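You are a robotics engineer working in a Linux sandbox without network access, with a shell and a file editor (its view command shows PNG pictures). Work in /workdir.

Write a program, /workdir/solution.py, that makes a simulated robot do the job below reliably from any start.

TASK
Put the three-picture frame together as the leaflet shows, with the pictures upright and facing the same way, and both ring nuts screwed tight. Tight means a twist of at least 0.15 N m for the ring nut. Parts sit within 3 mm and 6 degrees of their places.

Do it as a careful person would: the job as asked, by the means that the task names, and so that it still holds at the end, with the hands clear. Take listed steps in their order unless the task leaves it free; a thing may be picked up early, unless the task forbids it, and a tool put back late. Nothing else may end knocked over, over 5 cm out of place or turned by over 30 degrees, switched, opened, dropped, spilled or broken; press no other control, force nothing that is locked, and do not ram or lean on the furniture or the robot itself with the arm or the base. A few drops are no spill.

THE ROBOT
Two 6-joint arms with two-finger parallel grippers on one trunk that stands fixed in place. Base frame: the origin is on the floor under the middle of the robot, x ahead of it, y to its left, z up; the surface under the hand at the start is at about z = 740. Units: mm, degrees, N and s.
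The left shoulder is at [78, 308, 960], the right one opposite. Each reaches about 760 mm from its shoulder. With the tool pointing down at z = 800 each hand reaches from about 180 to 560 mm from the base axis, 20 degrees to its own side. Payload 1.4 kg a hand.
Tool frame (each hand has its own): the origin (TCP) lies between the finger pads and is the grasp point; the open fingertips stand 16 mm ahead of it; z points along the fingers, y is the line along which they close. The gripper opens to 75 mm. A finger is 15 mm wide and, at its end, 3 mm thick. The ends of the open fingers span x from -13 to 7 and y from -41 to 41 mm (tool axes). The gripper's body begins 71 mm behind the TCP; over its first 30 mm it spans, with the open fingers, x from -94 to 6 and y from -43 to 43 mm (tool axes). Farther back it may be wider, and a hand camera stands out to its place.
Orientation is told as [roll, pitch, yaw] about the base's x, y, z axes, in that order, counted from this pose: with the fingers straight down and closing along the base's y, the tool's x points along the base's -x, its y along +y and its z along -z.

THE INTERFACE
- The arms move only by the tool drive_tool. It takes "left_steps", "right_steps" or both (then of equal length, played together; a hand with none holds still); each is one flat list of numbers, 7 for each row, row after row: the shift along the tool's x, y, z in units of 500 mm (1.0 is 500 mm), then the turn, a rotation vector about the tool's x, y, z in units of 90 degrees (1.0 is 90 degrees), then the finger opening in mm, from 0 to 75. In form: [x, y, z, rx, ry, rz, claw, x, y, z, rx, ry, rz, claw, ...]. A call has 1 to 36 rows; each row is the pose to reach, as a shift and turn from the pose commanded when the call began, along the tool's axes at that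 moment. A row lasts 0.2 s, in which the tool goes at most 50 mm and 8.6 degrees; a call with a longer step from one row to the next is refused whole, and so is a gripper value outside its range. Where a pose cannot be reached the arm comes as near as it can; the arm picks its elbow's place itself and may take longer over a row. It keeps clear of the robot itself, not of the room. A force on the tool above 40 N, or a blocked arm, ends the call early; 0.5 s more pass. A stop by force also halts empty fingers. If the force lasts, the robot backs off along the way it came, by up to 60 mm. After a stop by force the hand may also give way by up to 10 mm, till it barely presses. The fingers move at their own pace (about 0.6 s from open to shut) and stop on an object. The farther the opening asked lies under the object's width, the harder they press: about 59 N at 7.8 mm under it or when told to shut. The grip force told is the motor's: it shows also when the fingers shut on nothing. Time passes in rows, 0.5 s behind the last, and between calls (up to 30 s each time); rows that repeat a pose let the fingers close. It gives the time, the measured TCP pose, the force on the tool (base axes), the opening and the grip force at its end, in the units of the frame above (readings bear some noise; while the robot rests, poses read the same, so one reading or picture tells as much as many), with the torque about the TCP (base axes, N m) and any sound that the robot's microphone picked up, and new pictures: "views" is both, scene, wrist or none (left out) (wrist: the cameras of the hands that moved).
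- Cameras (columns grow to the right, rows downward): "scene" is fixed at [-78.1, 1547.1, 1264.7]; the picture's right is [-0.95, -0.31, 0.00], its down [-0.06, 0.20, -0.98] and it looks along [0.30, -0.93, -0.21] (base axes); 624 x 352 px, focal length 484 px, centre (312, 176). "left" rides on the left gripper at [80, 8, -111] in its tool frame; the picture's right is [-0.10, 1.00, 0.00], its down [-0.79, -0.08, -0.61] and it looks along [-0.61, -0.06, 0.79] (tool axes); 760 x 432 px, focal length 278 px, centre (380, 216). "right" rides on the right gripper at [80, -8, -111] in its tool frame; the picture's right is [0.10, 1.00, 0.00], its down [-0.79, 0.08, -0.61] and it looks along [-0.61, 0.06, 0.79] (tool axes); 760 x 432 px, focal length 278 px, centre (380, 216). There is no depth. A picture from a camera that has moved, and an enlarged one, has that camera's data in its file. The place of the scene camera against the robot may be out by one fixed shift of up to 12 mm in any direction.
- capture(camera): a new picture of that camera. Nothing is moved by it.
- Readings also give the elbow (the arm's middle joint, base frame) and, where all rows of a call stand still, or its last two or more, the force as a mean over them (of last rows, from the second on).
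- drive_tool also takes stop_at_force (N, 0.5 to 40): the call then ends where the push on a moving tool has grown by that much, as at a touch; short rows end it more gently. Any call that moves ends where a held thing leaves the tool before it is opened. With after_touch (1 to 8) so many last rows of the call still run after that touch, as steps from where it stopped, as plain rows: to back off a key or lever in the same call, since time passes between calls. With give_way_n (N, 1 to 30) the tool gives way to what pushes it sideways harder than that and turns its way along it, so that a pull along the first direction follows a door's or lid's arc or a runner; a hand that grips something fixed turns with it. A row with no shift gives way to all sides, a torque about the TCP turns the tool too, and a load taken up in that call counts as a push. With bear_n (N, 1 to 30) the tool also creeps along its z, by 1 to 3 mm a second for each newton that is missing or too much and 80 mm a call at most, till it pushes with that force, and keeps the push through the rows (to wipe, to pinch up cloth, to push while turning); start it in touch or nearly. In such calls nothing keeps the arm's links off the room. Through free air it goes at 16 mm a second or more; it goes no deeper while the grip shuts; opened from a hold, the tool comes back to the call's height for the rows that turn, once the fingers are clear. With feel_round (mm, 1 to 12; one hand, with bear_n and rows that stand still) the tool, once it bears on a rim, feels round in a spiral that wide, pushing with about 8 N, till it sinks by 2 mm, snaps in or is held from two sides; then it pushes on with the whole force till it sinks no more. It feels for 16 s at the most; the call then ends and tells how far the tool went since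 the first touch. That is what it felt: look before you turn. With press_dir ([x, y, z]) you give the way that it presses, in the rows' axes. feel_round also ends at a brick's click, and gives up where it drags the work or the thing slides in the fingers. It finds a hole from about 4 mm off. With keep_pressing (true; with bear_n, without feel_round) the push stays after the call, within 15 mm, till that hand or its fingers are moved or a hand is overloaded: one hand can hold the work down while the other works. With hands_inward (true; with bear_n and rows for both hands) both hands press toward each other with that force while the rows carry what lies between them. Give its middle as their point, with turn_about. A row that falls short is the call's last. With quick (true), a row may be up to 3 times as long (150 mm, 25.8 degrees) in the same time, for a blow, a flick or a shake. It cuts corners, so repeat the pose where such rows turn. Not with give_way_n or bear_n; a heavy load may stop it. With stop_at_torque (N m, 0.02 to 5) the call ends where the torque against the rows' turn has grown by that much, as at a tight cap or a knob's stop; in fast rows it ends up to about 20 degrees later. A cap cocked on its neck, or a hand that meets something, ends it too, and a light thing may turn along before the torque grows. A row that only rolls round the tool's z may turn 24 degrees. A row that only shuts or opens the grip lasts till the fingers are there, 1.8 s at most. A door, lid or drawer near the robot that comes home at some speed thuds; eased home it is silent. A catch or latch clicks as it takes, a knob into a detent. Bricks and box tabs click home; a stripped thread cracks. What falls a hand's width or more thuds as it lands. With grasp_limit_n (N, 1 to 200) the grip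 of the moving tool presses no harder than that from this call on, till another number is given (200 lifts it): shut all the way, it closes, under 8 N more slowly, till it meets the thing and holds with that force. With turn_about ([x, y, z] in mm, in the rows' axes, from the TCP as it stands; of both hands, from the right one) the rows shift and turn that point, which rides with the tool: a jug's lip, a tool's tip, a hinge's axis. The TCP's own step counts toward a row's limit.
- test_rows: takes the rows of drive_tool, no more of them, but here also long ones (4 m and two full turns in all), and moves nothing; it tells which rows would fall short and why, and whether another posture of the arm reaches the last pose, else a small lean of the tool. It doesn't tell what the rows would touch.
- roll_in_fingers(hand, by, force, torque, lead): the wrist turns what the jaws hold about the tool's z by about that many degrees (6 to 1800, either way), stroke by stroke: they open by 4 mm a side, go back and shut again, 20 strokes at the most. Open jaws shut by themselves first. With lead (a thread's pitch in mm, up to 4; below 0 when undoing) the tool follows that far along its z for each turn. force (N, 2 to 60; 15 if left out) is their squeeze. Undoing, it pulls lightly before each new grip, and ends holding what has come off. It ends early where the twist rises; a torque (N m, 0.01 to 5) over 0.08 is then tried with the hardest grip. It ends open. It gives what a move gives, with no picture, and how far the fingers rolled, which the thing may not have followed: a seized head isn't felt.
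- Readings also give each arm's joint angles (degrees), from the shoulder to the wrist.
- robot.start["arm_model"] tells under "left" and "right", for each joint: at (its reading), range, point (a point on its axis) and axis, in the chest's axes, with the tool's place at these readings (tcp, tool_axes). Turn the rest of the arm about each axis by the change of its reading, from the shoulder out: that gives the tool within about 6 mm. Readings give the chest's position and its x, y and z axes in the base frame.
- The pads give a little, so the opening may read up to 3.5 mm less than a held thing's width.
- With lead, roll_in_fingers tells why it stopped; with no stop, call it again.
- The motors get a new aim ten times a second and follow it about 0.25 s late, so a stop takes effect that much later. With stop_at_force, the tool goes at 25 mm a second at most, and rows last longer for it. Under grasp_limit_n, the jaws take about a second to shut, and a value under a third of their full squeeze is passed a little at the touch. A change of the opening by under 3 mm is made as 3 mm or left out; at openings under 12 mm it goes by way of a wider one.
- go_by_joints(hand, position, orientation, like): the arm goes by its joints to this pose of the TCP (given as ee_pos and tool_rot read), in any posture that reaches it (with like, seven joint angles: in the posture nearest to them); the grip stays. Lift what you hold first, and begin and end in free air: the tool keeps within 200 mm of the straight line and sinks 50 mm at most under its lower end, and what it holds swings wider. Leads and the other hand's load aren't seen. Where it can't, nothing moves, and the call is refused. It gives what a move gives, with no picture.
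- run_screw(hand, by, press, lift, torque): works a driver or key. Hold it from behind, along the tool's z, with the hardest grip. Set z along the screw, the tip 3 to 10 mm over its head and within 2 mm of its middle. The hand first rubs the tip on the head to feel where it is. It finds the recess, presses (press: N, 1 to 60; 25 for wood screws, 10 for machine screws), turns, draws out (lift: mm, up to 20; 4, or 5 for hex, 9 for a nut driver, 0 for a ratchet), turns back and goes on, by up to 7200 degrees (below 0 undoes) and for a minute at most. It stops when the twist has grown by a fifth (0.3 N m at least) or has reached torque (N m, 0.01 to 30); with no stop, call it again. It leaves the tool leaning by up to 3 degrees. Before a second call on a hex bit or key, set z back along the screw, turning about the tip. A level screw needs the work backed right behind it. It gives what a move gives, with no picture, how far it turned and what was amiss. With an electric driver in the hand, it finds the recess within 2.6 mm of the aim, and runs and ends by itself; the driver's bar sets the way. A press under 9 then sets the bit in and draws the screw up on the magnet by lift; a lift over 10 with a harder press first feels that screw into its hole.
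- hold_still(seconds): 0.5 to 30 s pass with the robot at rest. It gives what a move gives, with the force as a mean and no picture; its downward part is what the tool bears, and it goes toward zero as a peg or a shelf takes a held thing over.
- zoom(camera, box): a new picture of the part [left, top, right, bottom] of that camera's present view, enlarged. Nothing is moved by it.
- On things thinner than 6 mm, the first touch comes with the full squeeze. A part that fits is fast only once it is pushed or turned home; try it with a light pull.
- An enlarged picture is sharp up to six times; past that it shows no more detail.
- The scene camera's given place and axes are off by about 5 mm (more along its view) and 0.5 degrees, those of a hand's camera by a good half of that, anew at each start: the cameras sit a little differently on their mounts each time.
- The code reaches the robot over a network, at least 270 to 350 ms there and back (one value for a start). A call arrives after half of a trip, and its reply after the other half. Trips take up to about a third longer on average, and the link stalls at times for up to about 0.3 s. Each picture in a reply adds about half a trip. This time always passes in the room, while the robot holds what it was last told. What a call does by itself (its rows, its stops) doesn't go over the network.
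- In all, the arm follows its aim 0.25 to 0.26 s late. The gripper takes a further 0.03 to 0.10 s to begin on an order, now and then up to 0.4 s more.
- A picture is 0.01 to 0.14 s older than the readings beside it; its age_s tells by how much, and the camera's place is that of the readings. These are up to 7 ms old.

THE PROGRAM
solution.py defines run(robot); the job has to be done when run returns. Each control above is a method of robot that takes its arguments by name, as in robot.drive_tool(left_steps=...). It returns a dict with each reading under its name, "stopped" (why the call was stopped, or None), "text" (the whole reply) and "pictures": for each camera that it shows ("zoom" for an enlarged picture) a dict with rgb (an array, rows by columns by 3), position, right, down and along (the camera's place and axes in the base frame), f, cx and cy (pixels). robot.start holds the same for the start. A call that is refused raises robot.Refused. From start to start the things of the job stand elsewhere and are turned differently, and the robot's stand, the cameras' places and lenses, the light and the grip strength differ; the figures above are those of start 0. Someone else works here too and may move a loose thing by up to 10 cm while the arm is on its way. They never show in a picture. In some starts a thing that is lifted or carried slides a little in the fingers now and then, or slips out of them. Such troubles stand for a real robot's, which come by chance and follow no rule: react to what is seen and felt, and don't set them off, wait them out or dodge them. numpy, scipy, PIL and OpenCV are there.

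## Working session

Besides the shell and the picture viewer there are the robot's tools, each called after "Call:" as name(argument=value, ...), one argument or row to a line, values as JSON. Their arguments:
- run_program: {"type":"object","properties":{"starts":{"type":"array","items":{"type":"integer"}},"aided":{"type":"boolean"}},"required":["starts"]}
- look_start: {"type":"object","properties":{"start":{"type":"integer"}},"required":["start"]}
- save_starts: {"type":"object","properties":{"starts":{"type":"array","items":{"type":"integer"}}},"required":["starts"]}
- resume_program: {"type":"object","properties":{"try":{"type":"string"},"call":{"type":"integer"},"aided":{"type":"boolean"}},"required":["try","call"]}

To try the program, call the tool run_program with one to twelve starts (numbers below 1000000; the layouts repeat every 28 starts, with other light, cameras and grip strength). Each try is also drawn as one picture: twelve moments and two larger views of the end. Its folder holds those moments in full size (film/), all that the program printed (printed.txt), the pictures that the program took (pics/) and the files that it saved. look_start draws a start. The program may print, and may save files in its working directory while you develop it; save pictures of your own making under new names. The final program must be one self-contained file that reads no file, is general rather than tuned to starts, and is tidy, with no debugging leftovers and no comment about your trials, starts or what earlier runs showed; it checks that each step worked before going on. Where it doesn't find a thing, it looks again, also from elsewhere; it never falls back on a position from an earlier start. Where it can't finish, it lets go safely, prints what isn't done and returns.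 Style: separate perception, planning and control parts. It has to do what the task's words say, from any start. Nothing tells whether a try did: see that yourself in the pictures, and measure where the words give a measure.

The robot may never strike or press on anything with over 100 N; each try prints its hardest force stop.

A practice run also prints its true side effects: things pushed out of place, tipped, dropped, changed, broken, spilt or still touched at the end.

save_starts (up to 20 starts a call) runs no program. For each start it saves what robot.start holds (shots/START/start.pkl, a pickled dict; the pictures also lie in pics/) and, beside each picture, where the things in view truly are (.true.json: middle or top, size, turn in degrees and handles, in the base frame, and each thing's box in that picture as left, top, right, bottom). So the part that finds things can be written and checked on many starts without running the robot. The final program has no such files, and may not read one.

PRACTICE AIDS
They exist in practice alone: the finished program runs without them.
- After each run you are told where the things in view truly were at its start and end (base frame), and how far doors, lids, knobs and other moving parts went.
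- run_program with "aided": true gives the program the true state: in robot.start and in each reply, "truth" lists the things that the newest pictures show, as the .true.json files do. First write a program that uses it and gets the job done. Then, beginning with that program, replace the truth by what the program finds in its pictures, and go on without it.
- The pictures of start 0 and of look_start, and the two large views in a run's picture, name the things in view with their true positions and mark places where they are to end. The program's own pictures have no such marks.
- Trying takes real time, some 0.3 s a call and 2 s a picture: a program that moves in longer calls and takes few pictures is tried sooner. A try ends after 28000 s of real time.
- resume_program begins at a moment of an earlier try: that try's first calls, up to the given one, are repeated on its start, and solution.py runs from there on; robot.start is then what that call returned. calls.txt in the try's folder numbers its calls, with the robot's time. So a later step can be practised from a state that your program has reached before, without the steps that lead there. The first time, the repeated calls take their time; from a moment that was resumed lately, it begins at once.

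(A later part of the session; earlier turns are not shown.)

```bash
cd /workdir; cat src/p90_job.py
```

```text
# ======================================================================================================================
# The job
# ======================================================================================================================

PICTURE_PLACES = {"flower": 81.1, "elephant": 0.0, "fish": -81.1}
HOLDER_PLAY = spread(0.35, 0.5, 0.05, 0.03, 0.2, 0.1)
TURNING_FORCE = 30
TIGHT_READING = 0.45


class Assembly(Surveyor):
    """The steps of the leaflet."""

    def __init__(self, robot):
        super().__init__(robot)
        self.foot, self.holder, self.standing, self.nuts, self.pictures = None, None, {}, {}, dict(PICTURE_PLACES)

    def steps(self):
        """What is to be done, in order. The first nut waits just over the head rail, so that it does not lever the
        rail's other end up."""
        return [("finding the parts", self.take_stock),
                *[(f"post {k + 1}", partial(self.set_post, SOCKETS[socket])) for k, socket in enumerate((1, 0, 2, 3))],
                *[(f"picture {k + 1}", self.set_card) for k in range(3)],
                ("the head rail", self.set_head),
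                ("putting on the right ring nut", partial(self.set_nut, -ROD)),
                ("running down the right ring nut", partial(self.screw, -ROD, False)),
                ("putting on the left ring nut", partial(self.set_nut, ROD)),
                ("tightening the left ring nut", partial(self.screw, ROD, True)),
                ("tightening the right ring nut", partial(self.screw, -ROD, True)),
                ("checking the left ring nut", partial(self.screw, ROD, True))]

    def attempt(self, step):
        """Does a step, and starts it again after trouble; tells whether it was done."""
        for count in range(5):
            try:
                if count:
                    self.recover(keep=count % 2)
                step()
                return True
            except Trouble as trouble:
                print(f"Trouble: {trouble}.")
                note('TROUBLE c%d' % CALLS[0], trouble); on_trouble(self)
        return False

    def recover(self, keep):
        """Brings the hands clear and the map up to date. With `keep`, what is still in the fingers stays there."""
        thing = self.held()
        if thing and thing.carrier.opening < self.move.grip.width - 9:
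            self.world.remove(thing)
            thing = None
        for hand in self.hands:
            if not thing or thing.carrier is not hand:
                self.arms[hand].set_jaws(np.clip(hand.opening + 15, 40, WIDEST) if self.arms[hand].jaws < 20 else self.arms[hand].jaws, grasp_limit_n=200)
            self.world.jolted(hand)
            self.draw_clear(hand)
        if thing and keep:
            return self.check_hold(thing)
        if thing:
            self.put_away(thing)
        for hand in self.hands:
            self.park(hand)
        if self.foot:
            self.survey()

    def put_away(self, thing):
        """Puts a held thing down on a free spot, or else where it was taken."""
        hand, grip = thing.carrier, self.move.grip._replace(tool=inv(thing.place))
        spots = self.spots(thing, LYING if tilt_of(self.home) > 45 else np.eye(4)) if thing.kind in (POST, NUT) else []
        costs = [self.planner.effort(hand, spot, [grip], [thing])[0] for spot in spots]
        self.put_down(thing, [*spots, self.home][np.argmin([*costs, 3.0])], grip.opening)

    def leave(self):
        """Lets go of everything and takes the hands out of the way."""
        for _ in range(2):
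            try:
                thing = self.held()
                for hand in self.hands:
                    if self.arms[hand].jaws < 20 and not (thing and thing.carrier is hand):
                        self.arms[hand].set_jaws(60)
                    self.draw_clear(hand)
                if thing:
                    self.put_away(thing)
                for hand in self.hands:
                    self.park(hand)
                return
            except Trouble as trouble:
                print(f"Trouble: {trouble}.")

    def part(self, kind):
        """The loose things of a kind; only the one in the fingers if there is one."""
        things = self.loose(kind)
        if not things:
            raise Trouble(f"no {kind.name} is to be seen")
        return [thing for thing in things if thing.carrier] or things

    def take_stock(self):
        for hand in self.hands:
            self.park(hand)
            self.calibrate(hand)
        self.survey()
        if not self.every(FOOT):
            raise Trouble("the foot rail is not to be seen")
        foot = self.every(FOOT)[0]
        for hand in self.hands:
            for slant in (0.7, 0.1):
                side = SENSE[hand.side]
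                self.go(hand, self.planner.viewpoint(hand, foot.pose[:3, 3] - (0, 60 * side, 0), 260, np.array([0.5, slant * side, -1])))
                self.eyes[hand].fit(self.eyes[hand].shoot(), foot)
            self.park(hand)
        self.foot, self.holder = foot, self.every(HOLDER)[0]
        self.world.hand_over(self.holder, None)
        self.world.put(foot, np.eye(4), HOLDER_PLAY, self.holder)
        report(self)

    def spots(self, thing, rest):
        """Free places, near the holder and in the trays, where a thing may be put down to take it anew."""
        places = [self.foot.pose @ shift(x, y, TABLE - RAIL_TOP) for x, y in ((-105, -70), (-105, 0), (-105, 70), (110, 0))]
        places += [tray.pose @ shift(x, y, 5) for tray in self.every(TRAY) if tray.pose[1, 3] > 0 for x, y in ((20, 5), (110, 5))]
        free = self.planner.clearance(stack(places), np.array([(0, 0, 36, 32.0)]), [thing]) > 0
        return [place @ turn(2, yaw) @ rest for place in stack(places)[free] for yaw in range(0, 360, 45)]

    def bumped(self, hand):
        """After a touch on the frame, which has some play in its holder."""
        self.world.jolted(hand)
        self.world.put(self.foot, np.eye(4), HOLDER_PLAY, self.holder)

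    def watch(self, thing, frames, others, sights=()):
        """Sets up two views of the place on the frame where a held thing is to go in: the holding hand's and one
        across it, or else the free hand's along two sights. Returns two ways to look from them: at the thing
        in the fingers, and at the thing let go."""
        hand, watcher = thing.carrier, self.other(thing.carrier)
        frames = [apply(self.foot.pose, corners_of(box)) for box in frames]
        point, lookouts = np.mean(frames, (0, 1)), [] if sights else [Lookout(hand, None)]
        across = unit(np.cross(point - hand.camera[:3, 3], EZ))
        for wanted in sights or [np.array([across, -across]) - 0.4 * EZ]:
            with suppress(Trouble):
                joints = self.planner.viewpoint(watcher, point, 270 if sights else 230, np.array(wanted), 18)
                self.go(watcher, joints)
                lookouts.append(Lookout(watcher, joints))
                note('  view', unit(point - hand.camera[:3, 3]), point - watcher.camera[:3, 3], 'q', hand.joints)
                shot = self.eyes[watcher].shoot()
                for body in others:
                    self.eyes[watcher].fit(shot, body)
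        shot = self.eyes[hand].shoot()
        for body in others:
            self.eyes[hand].fit(shot, body)
        return (partial(self.check_hold, thing, *others, lookouts=lookouts, frames=frames),
                partial(self.look_from, lookouts, frames, thing, *others))

    def set_post(self, y):
        foot, grips = self.foot, post_grips()
        seats = [foot.pose @ shift(0, y, -SOCKET_DEPTH) @ stack([np.eye(4), shift(z=20) @ turn(1, 6)]) @ turn(2, yaw) for yaw in (0, 180)]
        loose = self.part(POST)
        costs = [self.planner.next_move(post, grips, seats, (), self.shunned).cost for post in loose]
        post = loose[np.argmin(np.minimum(costs, 2) + [np.linalg.norm(post.pose[:3, 3] - seats[0][0, :3, 3]) / 1000 for post in loose])]
        move = self.fetch(post, grips, seats, self.spots(post, np.eye(4)))
        hand, facing = move.hand, turn(2, 0 if (inv(foot.pose) @ move.place)[0, 0] > 0 else 180)
        seat = shift(0, y, -SOCKET_DEPTH) @ facing
        side = -np.sign(y) if abs(y) > 100 else SENSE[hand.side]
        corner = np.array([10, 9 * side, 0])
        stroke = [shift(dx, y + side * dy, height) @ pose(corner) @ turn(1, tilt) @ turn(0, -side * tilt) @ pose(-corner) @ facing
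                  for dx, dy, height, tilt in ((-3, -3, 0, 6), (2, 4, -5.5, 6), (2, 3, -9, 3), (0.5, 1, -13, 0), (0, 0, -13, 0))]
        self.carry(post, foot.pose @ shift(z=28) @ stroke[0])
        look, _ = self.watch(post, [((-12, y - 25, -10), (12, y + 25, 75))], [foot])
        for _ in range(5):
            self.peck(post, foot, stroke[0], apply(facing, [corner]), look, (1.3, 1.3), 4.5)
            self.lower(post, foot, stroke[1:], apply(facing, corner))
            self.bumped(hand)
            look()
            note('  seen', offset(foot.pose @ seat, post.pose))
            if offset(foot.pose @ seat, post.pose)[2] < 3.5:
                break
            self.arms[hand].glide(shift(z=22) @ hand.pose, pace=8, learn=0)
        else:
            raise Trouble("the post does not go into its socket")
        self.let_go(post, move.grip.opening, foot)
        self.look(hand, post, foot)
        note('POST', y, offset(foot.pose @ seat, post.pose), truth_of('grooved post', post.pose[:3, 3] + (0, 0, 43)))
        self.world.put(post, seat, spread(0.25, 0.25, 0.1, 0.1, 0.1, 1.0), foot)
        self.standing[y] = post

    def sway(self, post):
        """Posts stand loosely in their sockets; one that is touched may lean."""
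        upright = next(shift(0, y, -SOCKET_DEPTH) for y, other in self.standing.items() if other is post)
        self.world.put(post, upright @ turn(2, 0 if post.place[0, 0] > 0 else 180), spread(0.25, 0.25, 0.1, 2.5, 2.5, 1.0), self.foot)

    def set_card(self):
        """Sets the nearest picture where the leaflet has it."""
        card = min(self.part(CARD), key=lambda card: card.pose[0, 3])
        name = min(self.pictures, key=lambda name: abs(wrap(card.hue - ART_HUES[name])))
        foot, top, y = self.foot, 86 - SOCKET_DEPTH, self.pictures[name]
        posts = [self.standing[s] for s in SOCKETS if abs(s - y) < 45]
        hand = self.fetch(card, card_grips(), [foot.pose @ shift(0, y, np.array([32, top + 20]))]).hand
        corners = np.array([(0, -35, 0), (0, 35, 0)], float)

        def in_grooves():
            for post in posts:
                self.sway(post)
            look()
            gaps = []
            for post in posts:
                edge = apply(inv(post.pose) @ card.pose, [(0, 35 * np.sign(post.place[1, 3] - y), z) for z in (0, 70)])
                gaps.append(edge[0] + (edge[1] - edge[0]) * (86 - edge[0, 2]) / (edge[1, 2] - edge[0, 2]))
                gaps[-1][2] = edge[0, 2] - 86
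            note('  grooves', *gaps, *[offset(foot.pose, p.pose @ turn(2, 0 if p.place[0, 0] > 0 else 180))[3:5] for p in posts])
            return np.all(np.abs(gaps)[:, :2] < (2.5, 8.2)) and np.max(np.array(gaps)[:, 2]) < -1.5

        self.carry(card, foot.pose @ shift(0, y, top + 28))
        look, _ = self.watch(card, [((-10, y - 50, top - 30), (10, y + 50, top + 70))], [foot, *posts])
        for _ in range(8):
            look()
            a, b = (apply(inv(foot.pose) @ post.pose, (0, 0, 86)) for post in posts)
            mouth = shift(*(a + b)[:2] / 2, top) @ turn(2, np.degrees(np.arctan2(a[0] - b[0], b[1] - a[1])))
            note('  mouth', a, b)
            self.peck(card, foot, mouth, corners, look, (0.5, 0.4), 4.5)
            if in_grooves():
                self.lower(card, foot, [shift(0, y, top - 16)])
                if in_grooves():
                    break
            self.lower(card, foot, [shift(0, y, top + 20)], pace=8)
        else:
            raise Trouble("the picture does not go into the grooves")
        self.arms[hand].glide(foot.pose @ shift(0, y, 33) @ inv(card.place), pace=5, learn=0)
        note('card in', offset(foot.pose @ shift(0, y, 0), card.pose))
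        del self.pictures[name]
        self.let_go(card, WIDEST, foot)
        self.world.put(card, shift(0, y, 0), spread(0.6, 0.6, 3, 0.3, 0.5, 0.7), foot)
        for post in posts:
            self.sway(post)
        self.look(hand, card, foot, *posts)
        note('CARD', y, offset(foot.pose @ shift(0, y, 0), card.pose), *[offset(foot.pose, p.pose @ turn(2, 0 if p.place[0, 0] > 0 else 180))[3:5] for p in posts])

    def set_head(self):
        foot, head = self.foot, self.part(HEAD)[0]
        move = self.fetch(head, head_grips(), [foot.pose @ shift(z=np.array([70, 120])) @ turn(2, yaw) for yaw in (0, 180)])
        hand, facing = move.hand, turn(2, 0 if (inv(foot.pose) @ move.place)[0, 0] > 0 else 180)
        side, holes = -SENSE[hand.side], np.array([(0, -ROD, 0), (0, ROD, 0)])

        def heights():
            self.bumped(hand)
            look()
            note('  ends', *(apply(inv(foot.pose) @ head.pose @ facing, holes) - holes))
            return apply(inv(foot.pose) @ head.pose, holes)[:, 2]

        self.carry(head, foot.pose @ shift(z=ROD_TOP + 25) @ facing)
        self.check_hold(head, foot)
        look, look_after = self.watch(head, [((-17, y - 25, 0), (17, y + 25, 125)) for y in (-125, 125)], [foot],
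                                      [(1, 0.7 * side, -0.5), (-0.35, side, -0.6)])
        self.world.loosen(head, spread(0, 12, 0, 0, 0, 0))
        look()
        for _ in range(6):
            self.peck(head, foot, shift(z=ROD_TOP) @ facing, holes, look, (0.9, 0.7), 9)
            if heights().max() < ROD_TOP - 4:
                break
            self.lower(head, foot, [shift(z=ROD_TOP + 20) @ facing], pace=8)
        else:
            raise Trouble("the head rail does not go onto the rods")
        for dx, dy in ((0, 0), (-2, 0), (2, 0), (0, 3), (0, -3), (-2, 3), (-2, -3), (2, 3), (2, -3)):
            self.lower(head, foot, [shift(dx, dy, z) @ facing for z in (82, 65)])
            if heights().max() < 72.5:
                break
        else:
            raise Trouble("the head rail does not go onto the posts")
        self.let_go(head, move.grip.opening, foot)
        look_after()
        note('  ends after', *(apply(inv(foot.pose) @ head.pose @ facing, holes) - holes))
        self.world.put(head, shift(z=HEAD_SEAT) @ facing, spread(0.6, 0.6, 0.15, 0.04, 0.3, 0.2), foot)

    def set_nut(self, y):
        """Slips a nut over the tip of a rod, as far as the thread, where it stays by itself."""
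        nut = min(self.part(NUT), key=lambda nut: nut.pose[0, 3])
        if nut.carrier is None:
            nut = self.inspect(nut)
        foot, top, lying = self.foot, shift(0, y, ROD_TOP), tilt_of(nut.pose) > 45
        goals = [foot.pose @ top @ shift(z=np.array([-5, 12])) @ turn(2, yaw) for yaw in range(0, 360, 20)]
        move = self.fetch(nut, lying_nut_grips() if lying else standing_nut_grips(), goals, self.spots(nut, LYING if lying else np.eye(4)))
        hand, mouth = move.hand, shift(z=5) @ inv(foot.pose) @ move.place

        def sunk():
            self.bumped(hand)
            look()
            note('  nut at', offset(foot.pose @ mouth, nut.pose))
            miss = (inv(foot.pose @ top) @ nut.pose)[:3, 3]
            return np.hypot(*miss[:2]), -miss[2]

        self.carry(nut, foot.pose @ shift(z=25) @ mouth)
        look, look_after = self.watch(nut, [((-12, y - 18, 55), (12, y + 18, 140))], [foot, *self.every(HEAD)])
        for _ in range(6):
            rate = self.peck(nut, foot, mouth, np.zeros((1, 3)), look, (0.6, 0.6), 5)
            aside, depth = sunk()
            for _ in range(3):
                if depth < 3.8 and aside < 1 + 0.6 * depth:
                    self.arms[hand].dip(3.5 * rate)
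                    aside, depth = sunk()
            if aside < 3.5 and depth > 3.0:
                break
            self.lower(nut, foot, [shift(z=16) @ mouth])
        else:
            raise Trouble("the ring nut does not go onto the rod")
        self.let_go(nut, move.grip.opening, foot)
        self.world.put(nut, shift(0, y, THREAD_START) @ turn(2, yaw_of(nut.place)), spread(0.2, 0.2, 1, 2, 2, 10), foot)
        if not any(look_after()):
            self.world.remove(nut)
            raise Trouble("the ring nut has not stayed on the rod")
        self.nuts[y] = nut
        note('NUT ON', nut.place[:3, 3], truth_of('ring nut', nut.pose[:3, 3]))

    def best_swing(self, nut):
        """The hand, the grip and the yaws, clockwise, of the longest easy stroke about a nut's axis."""
        axis, yaws, options = pose(nut.pose[:3, 3]), np.arange(270.0, -271, -5), []
        for hand, lean in itertools.product(self.hands, (10, 15, 20, 25, 30, 35)):
            tools = shift(z=np.array([3.0, -8]))[:, None] @ axis @ turn(2, yaws) @ turning_grip(0, lean).tool
            easy = yaws[strain(hand.joints_for(tools)).max(0) < 0.4]
            for run in np.split(easy, np.flatnonzero(np.diff(easy) < -5) + 1):
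                options.append((min(len(run) * 5, 185) - 2.5 * lean, hand, turning_grip(0, lean), run[max(0, len(run) - 37) // 2:][:37]))
        return max(options, key=lambda option: option[0])[1:]

    def screw(self, y, tighten):
        """Runs a nut down stroke by stroke, till it is just over the head rail or, with `tighten`, till it is tight."""
        foot, nut = self.foot, self.nuts[y]
        hand, grip, yaws = self.best_swing(nut)
        arm, twist = self.arms[hand], 0.0
        note('swing', hand.side, yaws[0], yaws[-1], 180 - tilt_of(grip.tool))

        def tools(yaws):
            return foot.pose @ shift(0, y, nut.place[2, 3]) @ turn(2, yaws) @ grip.tool

        def swing(yaws, learn=0.0):
            return arm.follow(hand.joints_for(tools(yaws)), learn)[hand.side + "_moment"][2]

        def look(turned=0.0):
            for doubt in (spread(0.2, 0.2, 0.4, 0.5, 0.5, 5 + abs(turned) / 6), spread(0.3, 0.3, 2, 2, 2, 50)):
                self.world.put(nut, shift(0, y, nut.place[2, 3] + turned * THREAD_PITCH / 360) @ turn(2, yaw_of(nut.place) + turned), doubt, foot)
                if self.look(hand, nut, foot, *self.every(HEAD), frame=apply(foot.pose, lattice((-12, 12), (y - 20, y + 20), (70, 130)))):
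                    note('  nut z %.2f' % nut.place[2, 3], 'yaw %.1f' % yaw_of(nut.place), truth_of('ring nut', nut.pose[:3, 3]), truth_of('head rail', nut.pose[:3, 3]))
                    return
                turned = 0.0
            raise Trouble("the ring nut is not seen on its rod")

        self.park(self.other(hand))
        arm.set_jaws(grip.opening, 1, grasp_limit_n=TURNING_FORCE)
        middle = len(yaws) // 2
        self.go(hand, hand.joints_for(tools(yaws[middle]) @ shift(z=-45)))
        for back in (15, 0):
            look()
            arm.glide(tools(yaws[middle]) @ shift(z=-back), learn=0.7)
        swing(yaws[middle::-1], 0.4)
        look()
        now = 0
        for _ in range(45):
            free = yaws[yaws >= yaws[0] - (nut.place[2, 3] - HEAD_TOP - 0.8) / THREAD_PITCH * 360]
            if len(free) < 8 and not tighten:
                break
            arm.set_jaws(0)
            done = max(len(free), 1)
            try:
                if done > 1:
                    swing(free)
            except Trouble:
                pass
            while tighten and done < len(yaws) and twist < TIGHT_READING:
                twist = swing(yaws[done:done + 2])
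                note('    twist', yaws[done], twist, hand.opening)
                done = min(done + 2, len(yaws))
            arm.set_jaws(grip.opening)
            self.bumped(hand)
            look(yaws[done - 1] - yaws[0])
            if twist >= TIGHT_READING:
                now = done - 1
                break
            swing(yaws[done - 1::-1], 0.4)
        else:
            raise Trouble("the ring nut does not run down its rod")
        swing(np.linspace(yaws[now], yaws[middle], abs(now - middle) + 1))
        arm.glide(tools(yaws[middle]) @ shift(z=-45), pace=10, learn=0)
        arm.set_jaws(grip.opening, 1, grasp_limit_n=200)
```

```bash
cd /workdir; ls runs/033_start0 | head -40; W=170 ./nt 033_start0 | grep -v '^D v\|^R ' | awk '/DONE.*head rail/{f=1} f' | cut -c1-170 | head -150
```

```text
c1118.pkl
c158.pkl
c202.pkl
c229.pkl
c287.pkl
c329.pkl
c369.pkl
c424.pkl
c52.pkl
c558.pkl
c638.pkl
c687.pkl
c81.pkl
c845.pkl
c931.pkl
calls.txt
film
film.png
log.pkl
notes.txt
pics
printed.txt
solution.py
views.pkl
DONE c424 t784 the head rail
move ring nut 1.25 left lean 72 17.88 [462.15 180.95 756.23] False
  near [-0.34 -0.24 0.14 0.17 -0.42 0.03]
take ring nut left miss [-2.78 0.45 0.35 -0.13 -0.28 0.28] width 14.40
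TROUBLE c437 the left arm cannot reach
TROUBLE c439 the left arm cannot reach
put down 5 [0.19 0.30 -0.27]
move ring nut 0.98 left lean 105 16.00 [462.96 179.81 756.19] False
  near [1.12 -1.20 2.13 -0.08 0.16 0.04]
take ring nut left miss [-0.54 0.12 0.37 -0.14 0.13 0.04] width 15.30
put down 5 [-0.33 -0.14 -0.32]
move ring nut 0.28 left lean 73 24.00 [453.06 -272.10 867.98] True
  near [0.83 -0.89 -0.35 -0.51 0.45 -0.03]
take ring nut left miss [-0.71 -0.34 0.56 0.12 0.15 -0.19] width 22.80
TROUBLE c494 drive_tool was refused: row 29 steps farther than a row can; nothing moved
TROUBLE c497 drive_tool was refused: row 29 steps farther than a row can; nothing moved
put down 5 [-0.99 -0.67 0.10]
move ring nut 0.32 left lean 73 24.00 [454.00 -271.98 867.97] True
  near [1.69 1.21 -0.14 0.11 -0.04 0.10]
take ring nut left miss [-1.74 -0.32 -0.80 0.15 -0.12 0.01] width 22.80
  view [0.46 -0.89 -0.03] [244.32 107.08 -110.95] q [53.89 52.37 69.67 -16.72 83.91 -0.49]
  aim 0 seen [0.09 2.04] h 11.2 [0.09 -0.50 0.01]
      trim [0.11 0.62 -0.52 0.00 0.00 0.00] [-0.25 -0.11 0.14 -0.11 -0.04 -0.02]
  aim 1      [2.25 1.84] h 8.7 [0.09 -0.48 0.10]
      trim [0.24 0.00 0.00 0.00 0.00 0.00] [-0.00 -0.01 -0.23 0.36 -0.02 0.00]
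  aim 2      [-0.17 0.17] h 9.2 [0.07 -0.35 -0.15]
  aim 2 seen [-0.10 0.75] h 8.4 [0.04 -0.43 -0.36]
      trim [0.03 0.18 -0.21 0.00 0.00 0.00] [-0.04 0.13 -0.25 -0.08 -0.01 0.00]
  aim 3      [0.90 -0.54] h 8.9 [0.06 -0.66 -0.37]
      trim [0.03 -0.14 0.30 0.00 0.00 0.00] [-0.06 -0.00 0.27 -0.13 -0.03 0.00]
  aim 4      [0.14 0.84] h 6.3 [0.01 -0.35 -0.37]
      trim [0.05 0.00 -0.20 0.00 0.00 0.00] [0.04 -0.06 -0.03 0.15 -0.04 -0.07]
  aim 5      [-0.57 -0.14] h 8.2 [0.09 -0.48 -0.52]
  aim 5 seen [-0.63 0.03] h 7.3 [0.07 -0.61 -0.51]
  PECK c552 [-1.22 1.16 -5.53]
  nut at [-0.32 0.31 -4.64 -0.08 0.28 -0.43]
NUT ON [0.06 -141.15 91.19] ([465.0, -271.0, 887.0], 29.0, 0)
DONE c558 t1056 putting on the right ring nut
swing right 95.00 -85.00 10.00
  nut z 91.16 yaw -60.7 ([465.0, -271.0, 887.0], 29.0, 0) ([465.0, -130.0, 856.0], 90.0, 0)
  nut z 91.11 yaw -60.8 ([465.0, -271.0, 887.0], 29.0, 0) ([465.0, -130.0, 856.0], 90.0, 0)
  nut z 91.15 yaw -61.5 ([465.0, -271.0, 887.0], 29.0, 0) ([465.0, -130.0, 856.0], 90.0, 0)
  nut z 90.84 yaw 143.4 ([465.0, -271.0, 886.0], -127.0, 0) ([465.0, -130.0, 856.0], 90.0, 0)
  nut z 90.56 yaw -35.4 ([465.0, -271.0, 886.0], 55.0, 0) ([465.0, -130.0, 856.0], 90.0, 0)
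  nut z 90.19 yaw 145.6 ([465.0, -271.0, 886.0], -125.0, 0) ([465.0, -130.0, 856.0], 90.0, 0)
  nut z 89.83 yaw -33.2 ([465.0, -271.0, 885.0], 57.0, 0) ([465.0, -130.0, 856.0], 90.0, 0)
  nut z 89.43 yaw 147.7 ([465.0, -271.0, 885.0], -122.0, 0) ([465.0, -130.0, 856.0], 90.0, 0)
  nut z 89.05 yaw -31.9 ([465.0, -271.0, 885.0], 58.0, 0) ([465.0, -130.0, 856.0], 90.0, 0)
  nut z 88.67 yaw 149.7 ([465.0, -271.0, 884.0], -120.0, 0) ([465.0, -130.0, 856.0], 90.0, 0)
  nut z 88.26 yaw -28.2 ([465.0, -271.0, 884.0], 62.0, 0) ([465.0, -130.0, 856.0], 90.0, 0)
  nut z 87.86 yaw 154.2 ([465.0, -271.0, 883.0], -116.0, 0) ([465.0, -130.0, 856.0], 90.0, 0)
  nut z 87.54 yaw 40.8 ([465.0, -271.0, 883.0], 131.0, 0) ([465.0, -130.0, 856.0], 90.0, 0)
DONE c638 t1318 running down the right ring nut
move ring nut 1.14 left lean 90 16.00 [349.73 -60.28 751.19] False
  near [0.72 -0.10 -0.31 -0.14 -0.02 0.12]
take ring nut left miss [1.26 -0.05 -0.02 0.06 0.13 0.22] width 14.40
put down 5 [-1.21 2.45 -1.05]
move ring nut 0.32 right lean 73 24.00 [455.07 10.65 867.83] True
  near [1.96 0.37 0.60 0.11 0.48 0.06]
take ring nut right miss [-0.44 -0.79 -1.43 0.15 0.19 -0.30] width 22.50
  view [0.98 0.17 -0.10] [18.80 -265.53 -109.83] q [52.44 23.09 114.60 -20.40 137.15 14.41]
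  aim 0 seen [0.36 -0.68] h 6.9 [-0.24 -0.15 0.02]
      trim [0.09 0.00 0.00 0.00 0.00 0.00] [0.04 0.02 -0.03 0.24 -0.10 -0.00]
  aim 1      [-0.71 0.16] h 6.1 [-0.40 0.03 0.24]
      trim [-0.08 -0.15 -0.10 0.00 0.00 0.00] [-0.11 0.47 -0.36 0.06 -0.47 -0.06]
  aim 2      [1.13 1.86] h 5.7 [-0.24 0.17 0.48]
      trim [-0.03 -0.63 0.47 0.00 0.00 0.00] [0.06 -0.08 -0.04 0.11 -0.34 -0.04]
  aim 3      [-0.63 1.32] h 8.2 [-0.06 0.21 0.82]
      trim [-0.15 0.00 0.07 0.00 0.00 0.00] [-0.16 -0.03 0.11 0.14 -0.33 0.05]
  aim 4      [0.10 -0.65] h 6.5 [-0.14 0.53 0.77]
  aim 4 seen [0.14 -0.37] h 6.3 [-0.07 0.34 0.74]
  PECK c681 [-0.54 -0.68 -4.43]
  nut at [-0.05 -0.57 -4.28 -1.04 1.18 1.01]
NUT ON [-0.01 141.04 91.77] ([465.0, 11.0, 887.0], 86.0, 0)
DONE c687 t1419 putting on the left ring nut
swing left 35.00 -110.00 20.00
  nut z 91.91 yaw -5.0 ([465.0, 11.0, 887.0], 86.0, 0) ([465.0, -130.0, 856.0], 90.0, 0)
  nut z 91.58 yaw -4.5 ([465.0, 11.0, 887.0], 86.0, 0) ([465.0, -130.0, 856.0], 90.0, 0)
  nut z 91.47 yaw -4.1 ([465.0, 11.0, 887.0], 86.0, 0) ([465.0, -130.0, 856.0], 90.0, 0)
  nut z 91.27 yaw -161.7 ([465.0, 11.0, 887.0], -72.0, 0) ([465.0, -130.0, 856.0], 90.0, 0)
  nut z 91.00 yaw 51.0 ([465.0, 11.0, 886.0], 141.0, 0) ([465.0, -130.0, 856.0], 90.0, 0)
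  nut z 90.76 yaw -55.1 ([465.0, 11.0, 886.0], 35.0, 0) ([465.0, -129.0, 856.0], 90.0, 0)
  nut z 90.42 yaw 161.1 ([465.0, 11.0, 886.0], -110.0, 0) ([465.0, -129.0, 856.0], 90.0, 0)
  nut z 90.13 yaw 15.3 ([465.0, 11.0, 885.0], 105.0, 0) ([465.0, -130.0, 856.0], 90.0, 0)
  nut z 89.83 yaw -159.2 ([465.0, 11.0, 885.0], -70.0, 0) ([466.0, -130.0, 856.0], 90.0, 0)
  nut z 89.52 yaw 55.4 ([466.0, 11.0, 885.0], 145.0, 0) ([466.0, -130.0, 856.0], 90.0, 0)
STOP 733 stopped in row 4 (left hand): the held thing left the tool; the commanded pose is now the measured one
  nut z 89.11 yaw -105.2 ([465.0, 11.0, 885.0], 165.0, 0) ([465.0, -130.0, 856.0], 90.0, 0)
TROUBLE c737 drive_tool was refused: row 1 steps farther than a row can; nothing moved
swing left 35.00 -110.00 20.00
  nut z 89.35 yaw -105.2 ([465.0, 11.0, 885.0], 165.0, 0) ([465.0, -130.0, 856.0], 90.0, 0)
  nut z 89.28 yaw -105.3 ([465.0, 11.0, 885.0], 165.0, 0) ([465.0, -130.0, 856.0], 90.0, 0)
  nut z 89.21 yaw -105.5 ([465.0, 11.0, 885.0], 165.0, 0) ([465.0, -130.0, 856.0], 90.0, 0)
  nut z 89.07 yaw 125.3 ([465.0, 11.0, 885.0], 35.0, 0) ([466.0, -130.0, 856.0], 90.0, 0)
  nut z 88.81 yaw -18.6 ([465.0, 11.0, 884.0], -109.0, 0) ([466.0, -130.0, 856.0], 90.0, 0)
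  nut z 88.51 yaw -164.2 ([466.0, 11.0, 884.0], 105.0, 0) ([466.0, -129.0, 856.0], 90.0, 0)
  nut z 88.26 yaw 47.4 ([466.0, 11.0, 884.0], -43.0, 0) ([466.0, -129.0, 856.0], 90.0, 0)
  nut z 87.97 yaw -96.1 ([466.0, 11.0, 883.0], 174.0, 0) ([466.0, -129.0, 856.0], 90.0, 0)
  nut z 87.65 yaw 121.8 ([466.0, 11.0, 883.0], 32.0, 0) ([466.0, -130.0, 856.0], 90.0, 0)
    twist 10.00 0.00 15.60
    twist 0.00 0.09 15.60
    twist -10.00 0.07 15.60
    twist -20.00 0.07 15.60
    twist -30.00 0.08 15.60
    twist -40.00 0.08 15.60
    twist -50.00 0.07 15.60
    twist -60.00 0.06 15.60
    twist -70.00 0.12 15.60
    twist -80.00 0.11 15.60
    twist -90.00 0.11 15.60
    twist -100.00 0.10 15.60
    twist -110.00 0.07 15.60
  nut z 87.22 yaw -23.4 ([466.0, 11.0, 883.0], -113.0, 0) ([466.0, -129.0, 856.0], 90.0, 0)
    twist 30.00 0.08 15.30
    twist 20.00 0.08 15.30
    twist 10.00 0.11 15.30
    twist 0.00 0.10 15.30
    twist -10.00 0.11 15.30
    twist -20.00 0.07 15.30
    twist -30.00 0.12 15.30
    twist -40.00 0.11 15.30
    twist -50.00 0.09 15.30
    twist -60.00 0.10 15.30
    twist -70.00 0.08 15.30
    twist -80.00 0.10 15.30
    twist -90.00 0.11 15.00
    twist -100.00 0.09 15.00
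    twist -110.00 0.12 15.00
  nut z 86.86 yaw -169.0 ([466.0, 11.0, 882.0], 101.0, 0) ([466.0, -130.0, 856.0], 90.0, 0)
    twist 30.00 0.17 15.60
    twist 20.00 0.16 15.60
    twist 10.00 0.29 15.60
    twist 0.00 0.30 15.60
    twist -10.00 0.40 15.90
    twist -20.00 0.46 15.90
  nut z 86.74 yaw 109.2 ([465.0, 11.0, 882.0], 19.0, 0) ([465.0, -129.0, 856.0], 90.0, 0)
DONE c845 t1858 tightening the left ring nut
swing right 95.00 -85.00 10.00
  nut z 87.33 yaw 40.9 ([465.0, -271.0, 883.0], 131.0, 0) ([465.0, -129.0, 856.0], 90.0, 0)
  nut z 87.29 yaw 40.8 ([465.0, -271.0, 883.0], 131.0, 0) ([465.0, -129.0, 856.0], 90.0, 0)
  nut z 87.08 yaw 41.3 ([465.0, -271.0, 883.0], 131.0, 0) ([465.0, -129.0, 856.0], 90.0, 0)
    twist 90.00 0.10 15.60
    twist 80.00 0.09 15.60
    twist 70.00 0.12 15.60
    twist 60.00 0.05 15.60
    twist 50.00 0.10 15.60
    twist 40.00 0.08 15.60
    twist 30.00 0.06 15.30
    twist 20.00 0.10 15.30
    twist 10.00 0.08 15.30
```

```bash
cd /workdir; for s in 0 2 4 13 17; do W=150 ./nt 033_start$s | grep '==\|DONE\|TROUBLE\|CRASH\|STOP\|KEY'; done
```

```text
== 033_start0
DONE c52 t118 finding the parts
DONE c81 t172 post 1
DONE c158 t301 post 2
DONE c202 t387 post 3
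DONE c229 t438 post 4
DONE c287 t540 picture 1
DONE c329 t618 picture 2
DONE c369 t695 picture 3
DONE c424 t784 the head rail
TROUBLE c437 the left arm cannot reach
TROUBLE c439 the left arm cannot reach
TROUBLE c494 drive_tool was refused: row 29 steps farther than a row can; nothing moved
TROUBLE c497 drive_tool was refused: row 29 steps farther than a row can; nothing moved
DONE c558 t1056 putting on the right ring nut
DONE c638 t1318 running down the right ring nut
DONE c687 t1419 putting on the left ring nut
STOP 733 stopped in row 4 (left hand): the held thing left the tool; the commanded pose is now the measured one
TROUBLE c737 drive_tool was refused: row 1 steps farther than a row can; nothing moved
DONE c845 t1858 tightening the left ring nut
DONE c931 t2017 tightening the right ring nut
TROUBLE c951 the ring nut is not seen on its rod
TROUBLE c992 the ring nut is not seen on its rod
TROUBLE c1033 the ring nut is not seen on its rod
TROUBLE c1074 the ring nut is not seen on its rod
DONE c1118 t2381 checking the left ring nut
== 033_start2
DONE c70 t164 finding the parts
DONE c107 t222 post 1
TROUBLE c177 the post does not go into its socket
TROUBLE c246 the post does not go into its socket
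TROUBLE c248 the right arm has no clear way
DONE c278 t466 post 2
DONE c334 t571 post 3
DONE c357 t617 post 4
DONE c397 t690 picture 1
DONE c471 t805 picture 2
DONE c508 t864 picture 3
DONE c562 t948 the head rail
STOP 592 stopped in row 11 (left hand): the held thing left the tool; the commanded pose is now the measured one
TROUBLE c593 the left arm was stopped: stopped in row 11 (left hand): the held thing left the tool; the commanded pose is now the measured one
DONE c680 t1170 putting on the right ring nut
DONE c760 t1432 running down the right ring nut
DONE c809 t1515 putting on the left ring nut
DONE c966 t1899 tightening the left ring nut
DONE c1051 t2054 tightening the right ring nut
STOP 1070 stopped in row 3 (left hand): the held thing left the tool; the commanded pose is now the measured one
TROUBLE c1071 the left arm was stopped: stopped in row 3 (left hand): the held thing left the tool; the commanded pose is now the measured one
STOP 1116 stopped in row 3 (left hand): the held thing left the tool; the commanded pose is now the measured one
TROUBLE c1117 the left arm was stopped: stopped in row 3 (left hand): the held thing left the tool; the commanded pose is now the measured one
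STOP 1155 stopped in row 3 (left hand): the held thing left the tool; the commanded pose is now the measured one
TROUBLE c1156 the left arm was stopped: stopped in row 3 (left hand): the held thing left the tool; the commanded pose is now the measured one
STOP 1195 stopped in row 3 (left hand): the held thing left the tool; the commanded pose is now the measured one
TROUBLE c1196 the left arm was stopped: stopped in row 3 (left hand): the held thing left the tool; the commanded pose is now the measured one
DONE c1232 t2422 checking the left ring nut
== 033_start4
DONE c51 t108 finding the parts
DONE c93 t184 post 1
DONE c125 t248 post 2
DONE c168 t329 post 3
DONE c210 t409 post 4
DONE c312 t573 picture 1
DONE c374 t679 picture 2
DONE c420 t758 picture 3
DONE c480 t853 the head rail
DONE c527 t952 putting on the right ring nut
DONE c607 t1211 running down the right ring nut
DONE c661 t1323 putting on the left ring nut
STOP 686 stopped in row 2 (left hand): the held thing left the tool; the commanded pose is now the measured one
STOP 832 stopped in row 2 (left hand): the held thing left the tool; the commanded pose is now the measured one
DONE c858 t1831 tightening the left ring nut
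DONE c967 t2032 tightening the right ring nut
DONE c987 t2069 checking the left ring nut
== 033_start13
DONE c50 t104 finding the parts
DONE c92 t184 post 1
DONE c135 t268 post 2
DONE c179 t353 post 3
DONE c210 t407 post 4
DONE c307 t592 picture 1
DONE c344 t655 picture 2
DONE c379 t716 picture 3
DONE c462 t856 the head rail
DONE c512 t959 putting on the right ring nut
DONE c592 t1219 running down the right ring nut
TROUBLE c603 the ring nut is not in the fingers
TROUBLE c635 the ring nut is not in the fingers
DONE c705 t1461 putting on the left ring nut
DONE c857 t1844 tightening the left ring nut
STOP 946 stopped in row 3 (right hand): the held thing left the tool; the commanded pose is now the measured one
TROUBLE c947 the right arm was stopped: stopped in row 3 (right hand): the held thing left the tool; the commanded pose is now the measured one
STOP 989 stopped in row 3 (right hand): the held thing left the tool; the commanded pose is now the measured one
TROUBLE c990 the right arm was stopped: stopped in row 3 (right hand): the held thing left the tool; the commanded pose is now the measured one
DONE c1043 t2195 tightening the right ring nut
DONE c1065 t2236 checking the left ring nut
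== 033_start17
DONE c56 t113 finding the parts
DONE c82 t157 post 1
DONE c139 t262 post 2
DONE c166 t314 post 3
DONE c195 t372 post 4
DONE c230 t432 picture 1
DONE c313 t568 picture 2
DONE c364 t655 picture 3
TROUBLE c588 the head rail does not go onto the rods
DONE c785 t1446 the head rail
DONE c832 t1535 putting on the right ring nut
DONE c912 t1795 running down the right ring nut
DONE c961 t1885 putting on the left ring nut
DONE c1114 t2270 tightening the left ring nut
DONE c1191 t2406 tightening the right ring nut
DONE c1207 t2439 checking the left ring nut
```

```bash
cd /workdir; awk '/DONE c931/{f=1} f' runs/033_start0/notes.txt | cut -c1-170 | head -90
```

```text
DONE c931 t2017 tightening the right ring nut
swing left 40.00 -110.00 20.00
  v786 l foot rail z2.8 sup 0.92 24  [0.33 0.31 0.72 -0.04 0.58 0.05] sd [1.20 1.10 1.00 0.20 0.30 0.20] 0.3s
  v787 l head rail z2.8 sup 0.88 53  [-0.18 0.50 -0.45 -0.02 0.19 -0.15] sd [0.50 0.50 0.90 0.20 0.30 0.20] 0.0s
  v788 l ring nut z2.8 sup 0.78 37  [-0.29 -0.19 -0.04 0.45 -0.11 0.14] sd [0.50 0.40 0.70 0.50 0.50 5.00] 0.0s
  nut z 86.89 yaw 109.1 ([466.0, 11.0, 882.0], 19.0, 0) ([465.0, -130.0, 856.0], 90.0, 0)
  v789 l foot rail z2.4 sup 0.72 31  [-0.22 0.64 -0.01 -0.02 0.42 0.19] sd [0.60 0.60 0.70 0.20 0.20 0.20] 0.4s
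  v790 l head rail z2.4 sup 0.85 57  [-0.44 0.29 -0.91 0.04 0.13 -0.01] sd [0.40 0.40 0.70 0.20 0.20 0.10] 0.0s
  v791 l ring nut z2.4 sup 0.83 43  [-0.01 0.06 -0.14 0.47 0.08 0.05] sd [0.40 0.40 0.70 0.50 0.50 5.00] 0.0s
  nut z 86.83 yaw 109.2 ([466.0, 11.0, 882.0], 19.0, 0) ([465.0, -130.0, 856.0], 90.0, 0)
  v792 l foot rail z2.3 sup 0.73 4 LOST [-0.05 -0.18 -0.01 0.01 0.02 0.00] sd [1.10 1.00 1.00 0.20 0.30 0.20] 0.1s
  v793 l head rail z2.3 sup 0.95 25  [-0.92 -0.66 -0.32 -0.02 -0.23 0.15] sd [1.10 1.00 1.00 0.20 0.30 0.20] 0.3s
  v794 l ring nut z2.3 sup 0.85 54  [-0.12 -0.06 -0.04 -0.09 0.44 -0.33] sd [0.40 0.60 0.70 0.60 0.50 5.00] 0.1s
  nut z 86.82 yaw 108.9 ([466.0, 11.0, 882.0], 19.0, 0) ([465.0, -130.0, 856.0], 90.0, 0)
    twist 35.00 0.30 15.30
    twist 25.00 0.21 15.60
    twist 15.00 0.13 15.60
    twist 5.00 0.10 15.00
    twist -5.00 0.27 15.00
    twist -15.00 0.31 15.60
    twist -25.00 0.64 16.50
  v795 l foot rail z2.2 sup 0.74 28  [-1.36 0.82 0.97 -0.04 0.93 -0.01] sd [1.50 1.40 1.40 0.30 0.40 0.30] 0.3s
  v796 l head rail z2.2 sup 0.84 53  [-0.55 0.68 -0.99 0.01 0.08 -0.13] sd [0.70 0.50 1.20 0.30 0.40 0.20] 0.2s
  v797 l ring nut z2.2 sup 0.50 46 LOST [-0.05 -0.69 -0.28 -1.13 1.52 -20.77] sd [0.30 0.60 0.70 0.50 0.50 16.70] 0.2s
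  v798 l foot rail z2.2 sup 0.97 15  [0.84 0.16 -1.24 0.25 0.16 0.41] sd [0.40 0.50 0.70 0.20 0.20 0.20] 0.0s
  v799 l head rail z2.2 sup 0.85 55  [-0.26 0.48 -0.30 0.13 0.11 -0.12] sd [0.50 0.30 0.60 0.20 0.20 0.20] 0.0s
  v800 l ring nut z2.2 sup 0.49 50 LOST [-0.29 -0.52 -0.26 1.77 5.20 -49.38] sd [0.40 0.60 2.10 2.00 2.00 50.00] 0.5s
TROUBLE c951 the ring nut is not seen on its rod
  v801 l foot rail z1.0 sup 0.68 25  [1.31 -0.47 1.31 -0.14 -0.04 0.12] sd [1.50 1.40 1.30 0.20 0.30 0.20] 0.4s
  v802 l head rail z1.0 sup 0.96 47  [-0.06 0.84 -0.09 -0.09 -0.03 -0.23] sd [0.80 1.00 1.00 0.20 0.30 0.20] 0.1s
  v803 l post z1.0 sup 0.00 0 LOST [0.00 0.00 0.00 0.00 0.00 0.00] sd [0.90 0.90 0.90 0.30 0.40 0.60] 0.0s
  v804 l post z1.0 sup 0.98 5 LOST [0.12 0.12 -0.12 0.01 0.03 0.11] sd [0.70 0.90 0.70 0.30 0.40 0.60] 0.1s
  v805 l post z1.0 sup 0.00 0 LOST [0.00 0.00 0.00 0.00 0.00 0.00] sd [0.70 0.80 0.80 0.30 0.40 0.60] 0.0s
  v806 l post z1.0 sup 0.60 8  [-0.04 0.34 -0.14 0.09 -0.08 -0.10] sd [0.70 0.80 0.70 0.30 0.40 0.70] 0.0s
D v807 l leaflet score 0.85  sup [1.00] 27 at 740,-190 tilt 3 dz -1 
D v808 l tray score 0.69  sup [0.99] 33 at 500,180 tilt 0 dz -0 true 48
  v809 l post z1.0 sup 0.66 3 LOST [-0.44 -0.27 -0.04 -0.01 0.02 -0.00] sd [1.90 1.50 1.70 0.30 0.40 0.70] 0.2s
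  v810 l tray z1.0 sup 0.99 35  [-1.88 0.30 1.31 0.23 -0.30 0.00] sd [2.90 2.30 1.40 0.30 0.30 0.60] 0.2s
  v811 l foot rail z1.0 sup 0.97 11  [0.58 0.55 -0.61 0.07 -0.05 0.09] sd [1.90 1.30 1.80 0.20 0.30 0.20] 0.4s
  v812 l head rail z1.0 sup 0.82 21  [0.21 0.36 -0.32 -0.11 0.11 -0.08] sd [0.90 0.80 1.10 0.20 0.30 0.20] 0.1s
  v813 l post z1.0 sup 0.00 0 LOST [0.00 0.00 0.00 0.00 0.00 0.00] sd [0.80 0.90 0.80 0.30 0.40 0.60] 0.0s
  v814 l post z1.0 sup 0.68 6 LOST [-0.43 -0.45 -0.19 -0.05 0.02 -0.15] sd [0.80 0.90 0.70 0.30 0.40 0.70] 0.1s
  v815 l tray z1.0 sup 0.99 26  [0.04 0.06 -0.15 -0.26 -0.30 -0.07] sd [1.80 1.50 0.90 0.30 0.30 0.50] 0.1s
  v816 r foot rail z1.0 sup 0.72 33  [0.41 0.14 0.46 0.04 0.02 0.02] sd [1.30 1.40 1.00 0.20 0.30 0.20] 0.3s
  v817 r head rail z1.0 sup 0.96 54  [-0.44 0.03 -0.88 -0.15 0.01 -0.12] sd [0.60 0.60 0.80 0.20 0.30 0.20] 0.0s
  v818 r post z1.0 sup 0.00 0 LOST [0.00 0.00 0.00 0.00 0.00 0.00] sd [0.70 0.60 0.80 0.30 0.40 0.60] 0.0s
  v819 r post z1.0 sup 0.00 0 LOST [0.00 0.00 0.00 0.00 0.00 0.00] sd [0.70 0.60 0.70 0.30 0.40 0.60] 0.0s
  v820 r post z1.0 sup 0.00 0 LOST [0.00 0.00 0.00 0.00 0.00 0.00] sd [0.70 0.60 0.70 0.30 0.40 0.60] 0.0s
  v821 r post z1.0 sup 0.95 4 LOST [0.13 -0.25 0.14 -0.06 -0.05 -0.05] sd [0.70 0.60 0.80 0.30 0.40 0.70] 0.2s
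  v822 r tray z1.0 sup 0.97 30  [-1.02 1.42 1.82 -0.77 -0.26 -0.13] sd [1.90 1.40 1.20 0.30 0.30 0.40] 0.1s
  v823 r foot rail z1.0 sup 0.91 26  [0.42 0.07 0.13 -0.05 0.03 -0.00] sd [1.50 1.40 1.30 0.20 0.30 0.20] 0.4s
  v824 r head rail z1.0 sup 0.88 43  [-0.31 -0.84 -0.73 0.03 -0.05 -0.04] sd [0.70 0.80 0.80 0.20 0.30 0.20] 0.1s
  v825 r post z1.0 sup 0.00 0 LOST [0.00 0.00 0.00 0.00 0.00 0.00] sd [0.80 0.80 0.70 0.30 0.40 0.60] 0.0s
  v826 r post z1.0 sup 0.00 0 LOST [0.00 0.00 0.00 0.00 0.00 0.00] sd [0.70 0.80 0.80 0.30 0.40 0.60] 0.0s
  v827 r post z1.0 sup 0.00 0 LOST [0.00 0.00 0.00 0.00 0.00 0.00] sd [0.70 0.80 0.70 0.30 0.40 0.60] 0.0s
  v828 r post z1.0 sup 0.00 0 LOST [0.00 0.00 0.00 0.00 0.00 0.00] sd [0.80 0.80 0.90 0.30 0.40 0.70] 0.0s
D v829 r tray score 0.96  sup [0.97] 43 at 430,-440 tilt 0 dz -0 true 10
  v830 r foot rail z1.0 sup 0.63 38  [-0.59 0.37 0.07 -0.06 0.12 0.13] sd [1.20 1.20 1.00 0.20 0.30 0.20] 0.4s
  v831 r head rail z1.0 sup 0.91 62  [-0.48 -0.24 -0.89 -0.10 -0.17 0.00] sd [0.60 0.60 0.70 0.20 0.30 0.20] 0.0s
  v832 r post z1.0 sup 0.84 8  [0.01 -0.07 -0.02 -0.11 -0.03 0.32] sd [0.70 0.50 0.70 0.20 0.40 0.60] 0.0s
  v833 r post z1.0 sup 0.99 4 LOST [0.13 -0.06 -0.12 -0.02 0.01 -0.18] sd [0.70 0.50 0.60 0.30 0.40 0.60] 0.0s
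  v834 r post z1.0 sup 0.94 5 LOST [-0.04 0.33 -0.04 -0.01 0.06 -0.20] sd [0.70 0.50 0.60 0.30 0.40 0.60] 0.0s
  v835 r post z1.0 sup 0.98 4 LOST [-0.13 0.04 -0.08 0.03 0.02 -0.44] sd [0.70 0.50 0.70 0.30 0.40 0.70] 0.1s
  v836 r tray z1.0 sup 0.99 24  [0.04 0.34 0.88 -0.09 -0.17 -0.03] sd [2.00 1.70 1.10 0.20 0.30 0.50] 0.1s
swing left 40.00 -110.00 20.00
  v837 l foot rail z2.8 sup 0.91 26  [1.13 -0.48 2.36 -0.10 0.33 0.02] sd [1.20 1.10 1.00 0.20 0.30 0.20] 0.3s
  v838 l head rail z2.8 sup 0.88 52  [0.14 0.20 0.93 0.01 0.12 -0.13] sd [0.40 0.40 0.90 0.20 0.30 0.20] 0.0s
  v839 l ring nut z2.8 sup 0.51 50 LOST [-0.06 -0.33 0.26 0.56 -0.42 -15.13] sd [0.30 0.50 0.70 0.50 0.50 5.00] 0.1s
  v840 l foot rail z2.8 sup 0.98 14  [0.71 0.22 -1.02 0.20 0.02 0.23] sd [0.30 0.40 0.70 0.20 0.10 0.10] 0.0s
  v841 l head rail z2.8 sup 0.91 53  [0.14 0.01 0.54 0.10 0.28 -0.09] sd [0.40 0.30 0.70 0.20 0.20 0.10] 0.0s
  v842 l ring nut z2.8 sup 0.81 50  [-0.14 -0.06 0.54 0.63 0.39 69.44] sd [0.40 0.50 2.10 2.00 2.00 50.00] 0.4s
  nut z 87.30 yaw 108.2 ([466.0, 11.0, 882.0], 18.0, 0) ([465.0, -130.0, 856.0], 90.0, 0)
  v843 l foot rail z2.4 sup 0.76 21  [-1.49 1.07 -0.92 0.03 0.23 0.01] sd [0.60 0.50 0.70 0.20 0.20 0.20] 0.3s
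  v844 l head rail z2.4 sup 0.86 59  [-0.23 0.05 -1.67 0.01 0.26 0.04] sd [0.40 0.30 0.60 0.20 0.20 0.10] 0.0s
  v845 l ring nut z2.4 sup 0.82 43  [-0.08 0.03 -0.65 0.43 0.20 0.04] sd [0.40 0.30 0.60 0.50 0.50 5.00] 0.0s
  nut z 87.00 yaw 108.2 ([466.0, 11.0, 882.0], 18.0, 0) ([465.0, -130.0, 856.0], 90.0, 0)
  v846 l foot rail z2.3 sup 0.00 0 LOST [0.00 0.00 0.00 0.00 0.00 0.00] sd [1.10 1.00 1.00 0.20 0.30 0.20] 0.0s
  v847 l head rail z2.3 sup 0.95 25  [-0.67 -0.51 -0.18 0.01 -0.21 0.16] sd [1.00 0.90 1.00 0.20 0.30 0.20] 0.3s
  v848 l ring nut z2.3 sup 0.82 53  [-0.19 0.13 -0.01 -0.04 0.39 -0.36] sd [0.40 0.60 0.70 0.60 0.50 5.00] 0.2s
  nut z 86.94 yaw 107.7 ([466.0, 11.0, 882.0], 18.0, 0) ([465.0, -130.0, 856.0], 90.0, 0)
    twist 35.00 0.24 15.30
    twist 25.00 0.26 15.60
    twist 15.00 0.17 15.60
    twist 5.00 0.16 15.00
    twist -5.00 0.32 15.00
    twist -15.00 0.42 15.30
    twist -25.00 0.71 16.20
  v849 l foot rail z2.2 sup 0.97 15  [1.11 0.31 -2.89 0.24 -0.07 0.36] sd [1.50 1.40 1.40 0.30 0.40 0.30] 0.3s
  v850 l head rail z2.2 sup 0.84 56  [-0.02 0.53 0.14 0.09 0.10 -0.30] sd [0.60 0.60 1.00 0.30 0.40 0.20] 0.0s
  v851 l ring nut z2.2 sup 0.45 47 LOST [0.24 -0.65 -0.33 -0.04 -0.65 -32.07] sd [0.30 0.60 0.70 0.50 0.50 16.70] 0.2s
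```

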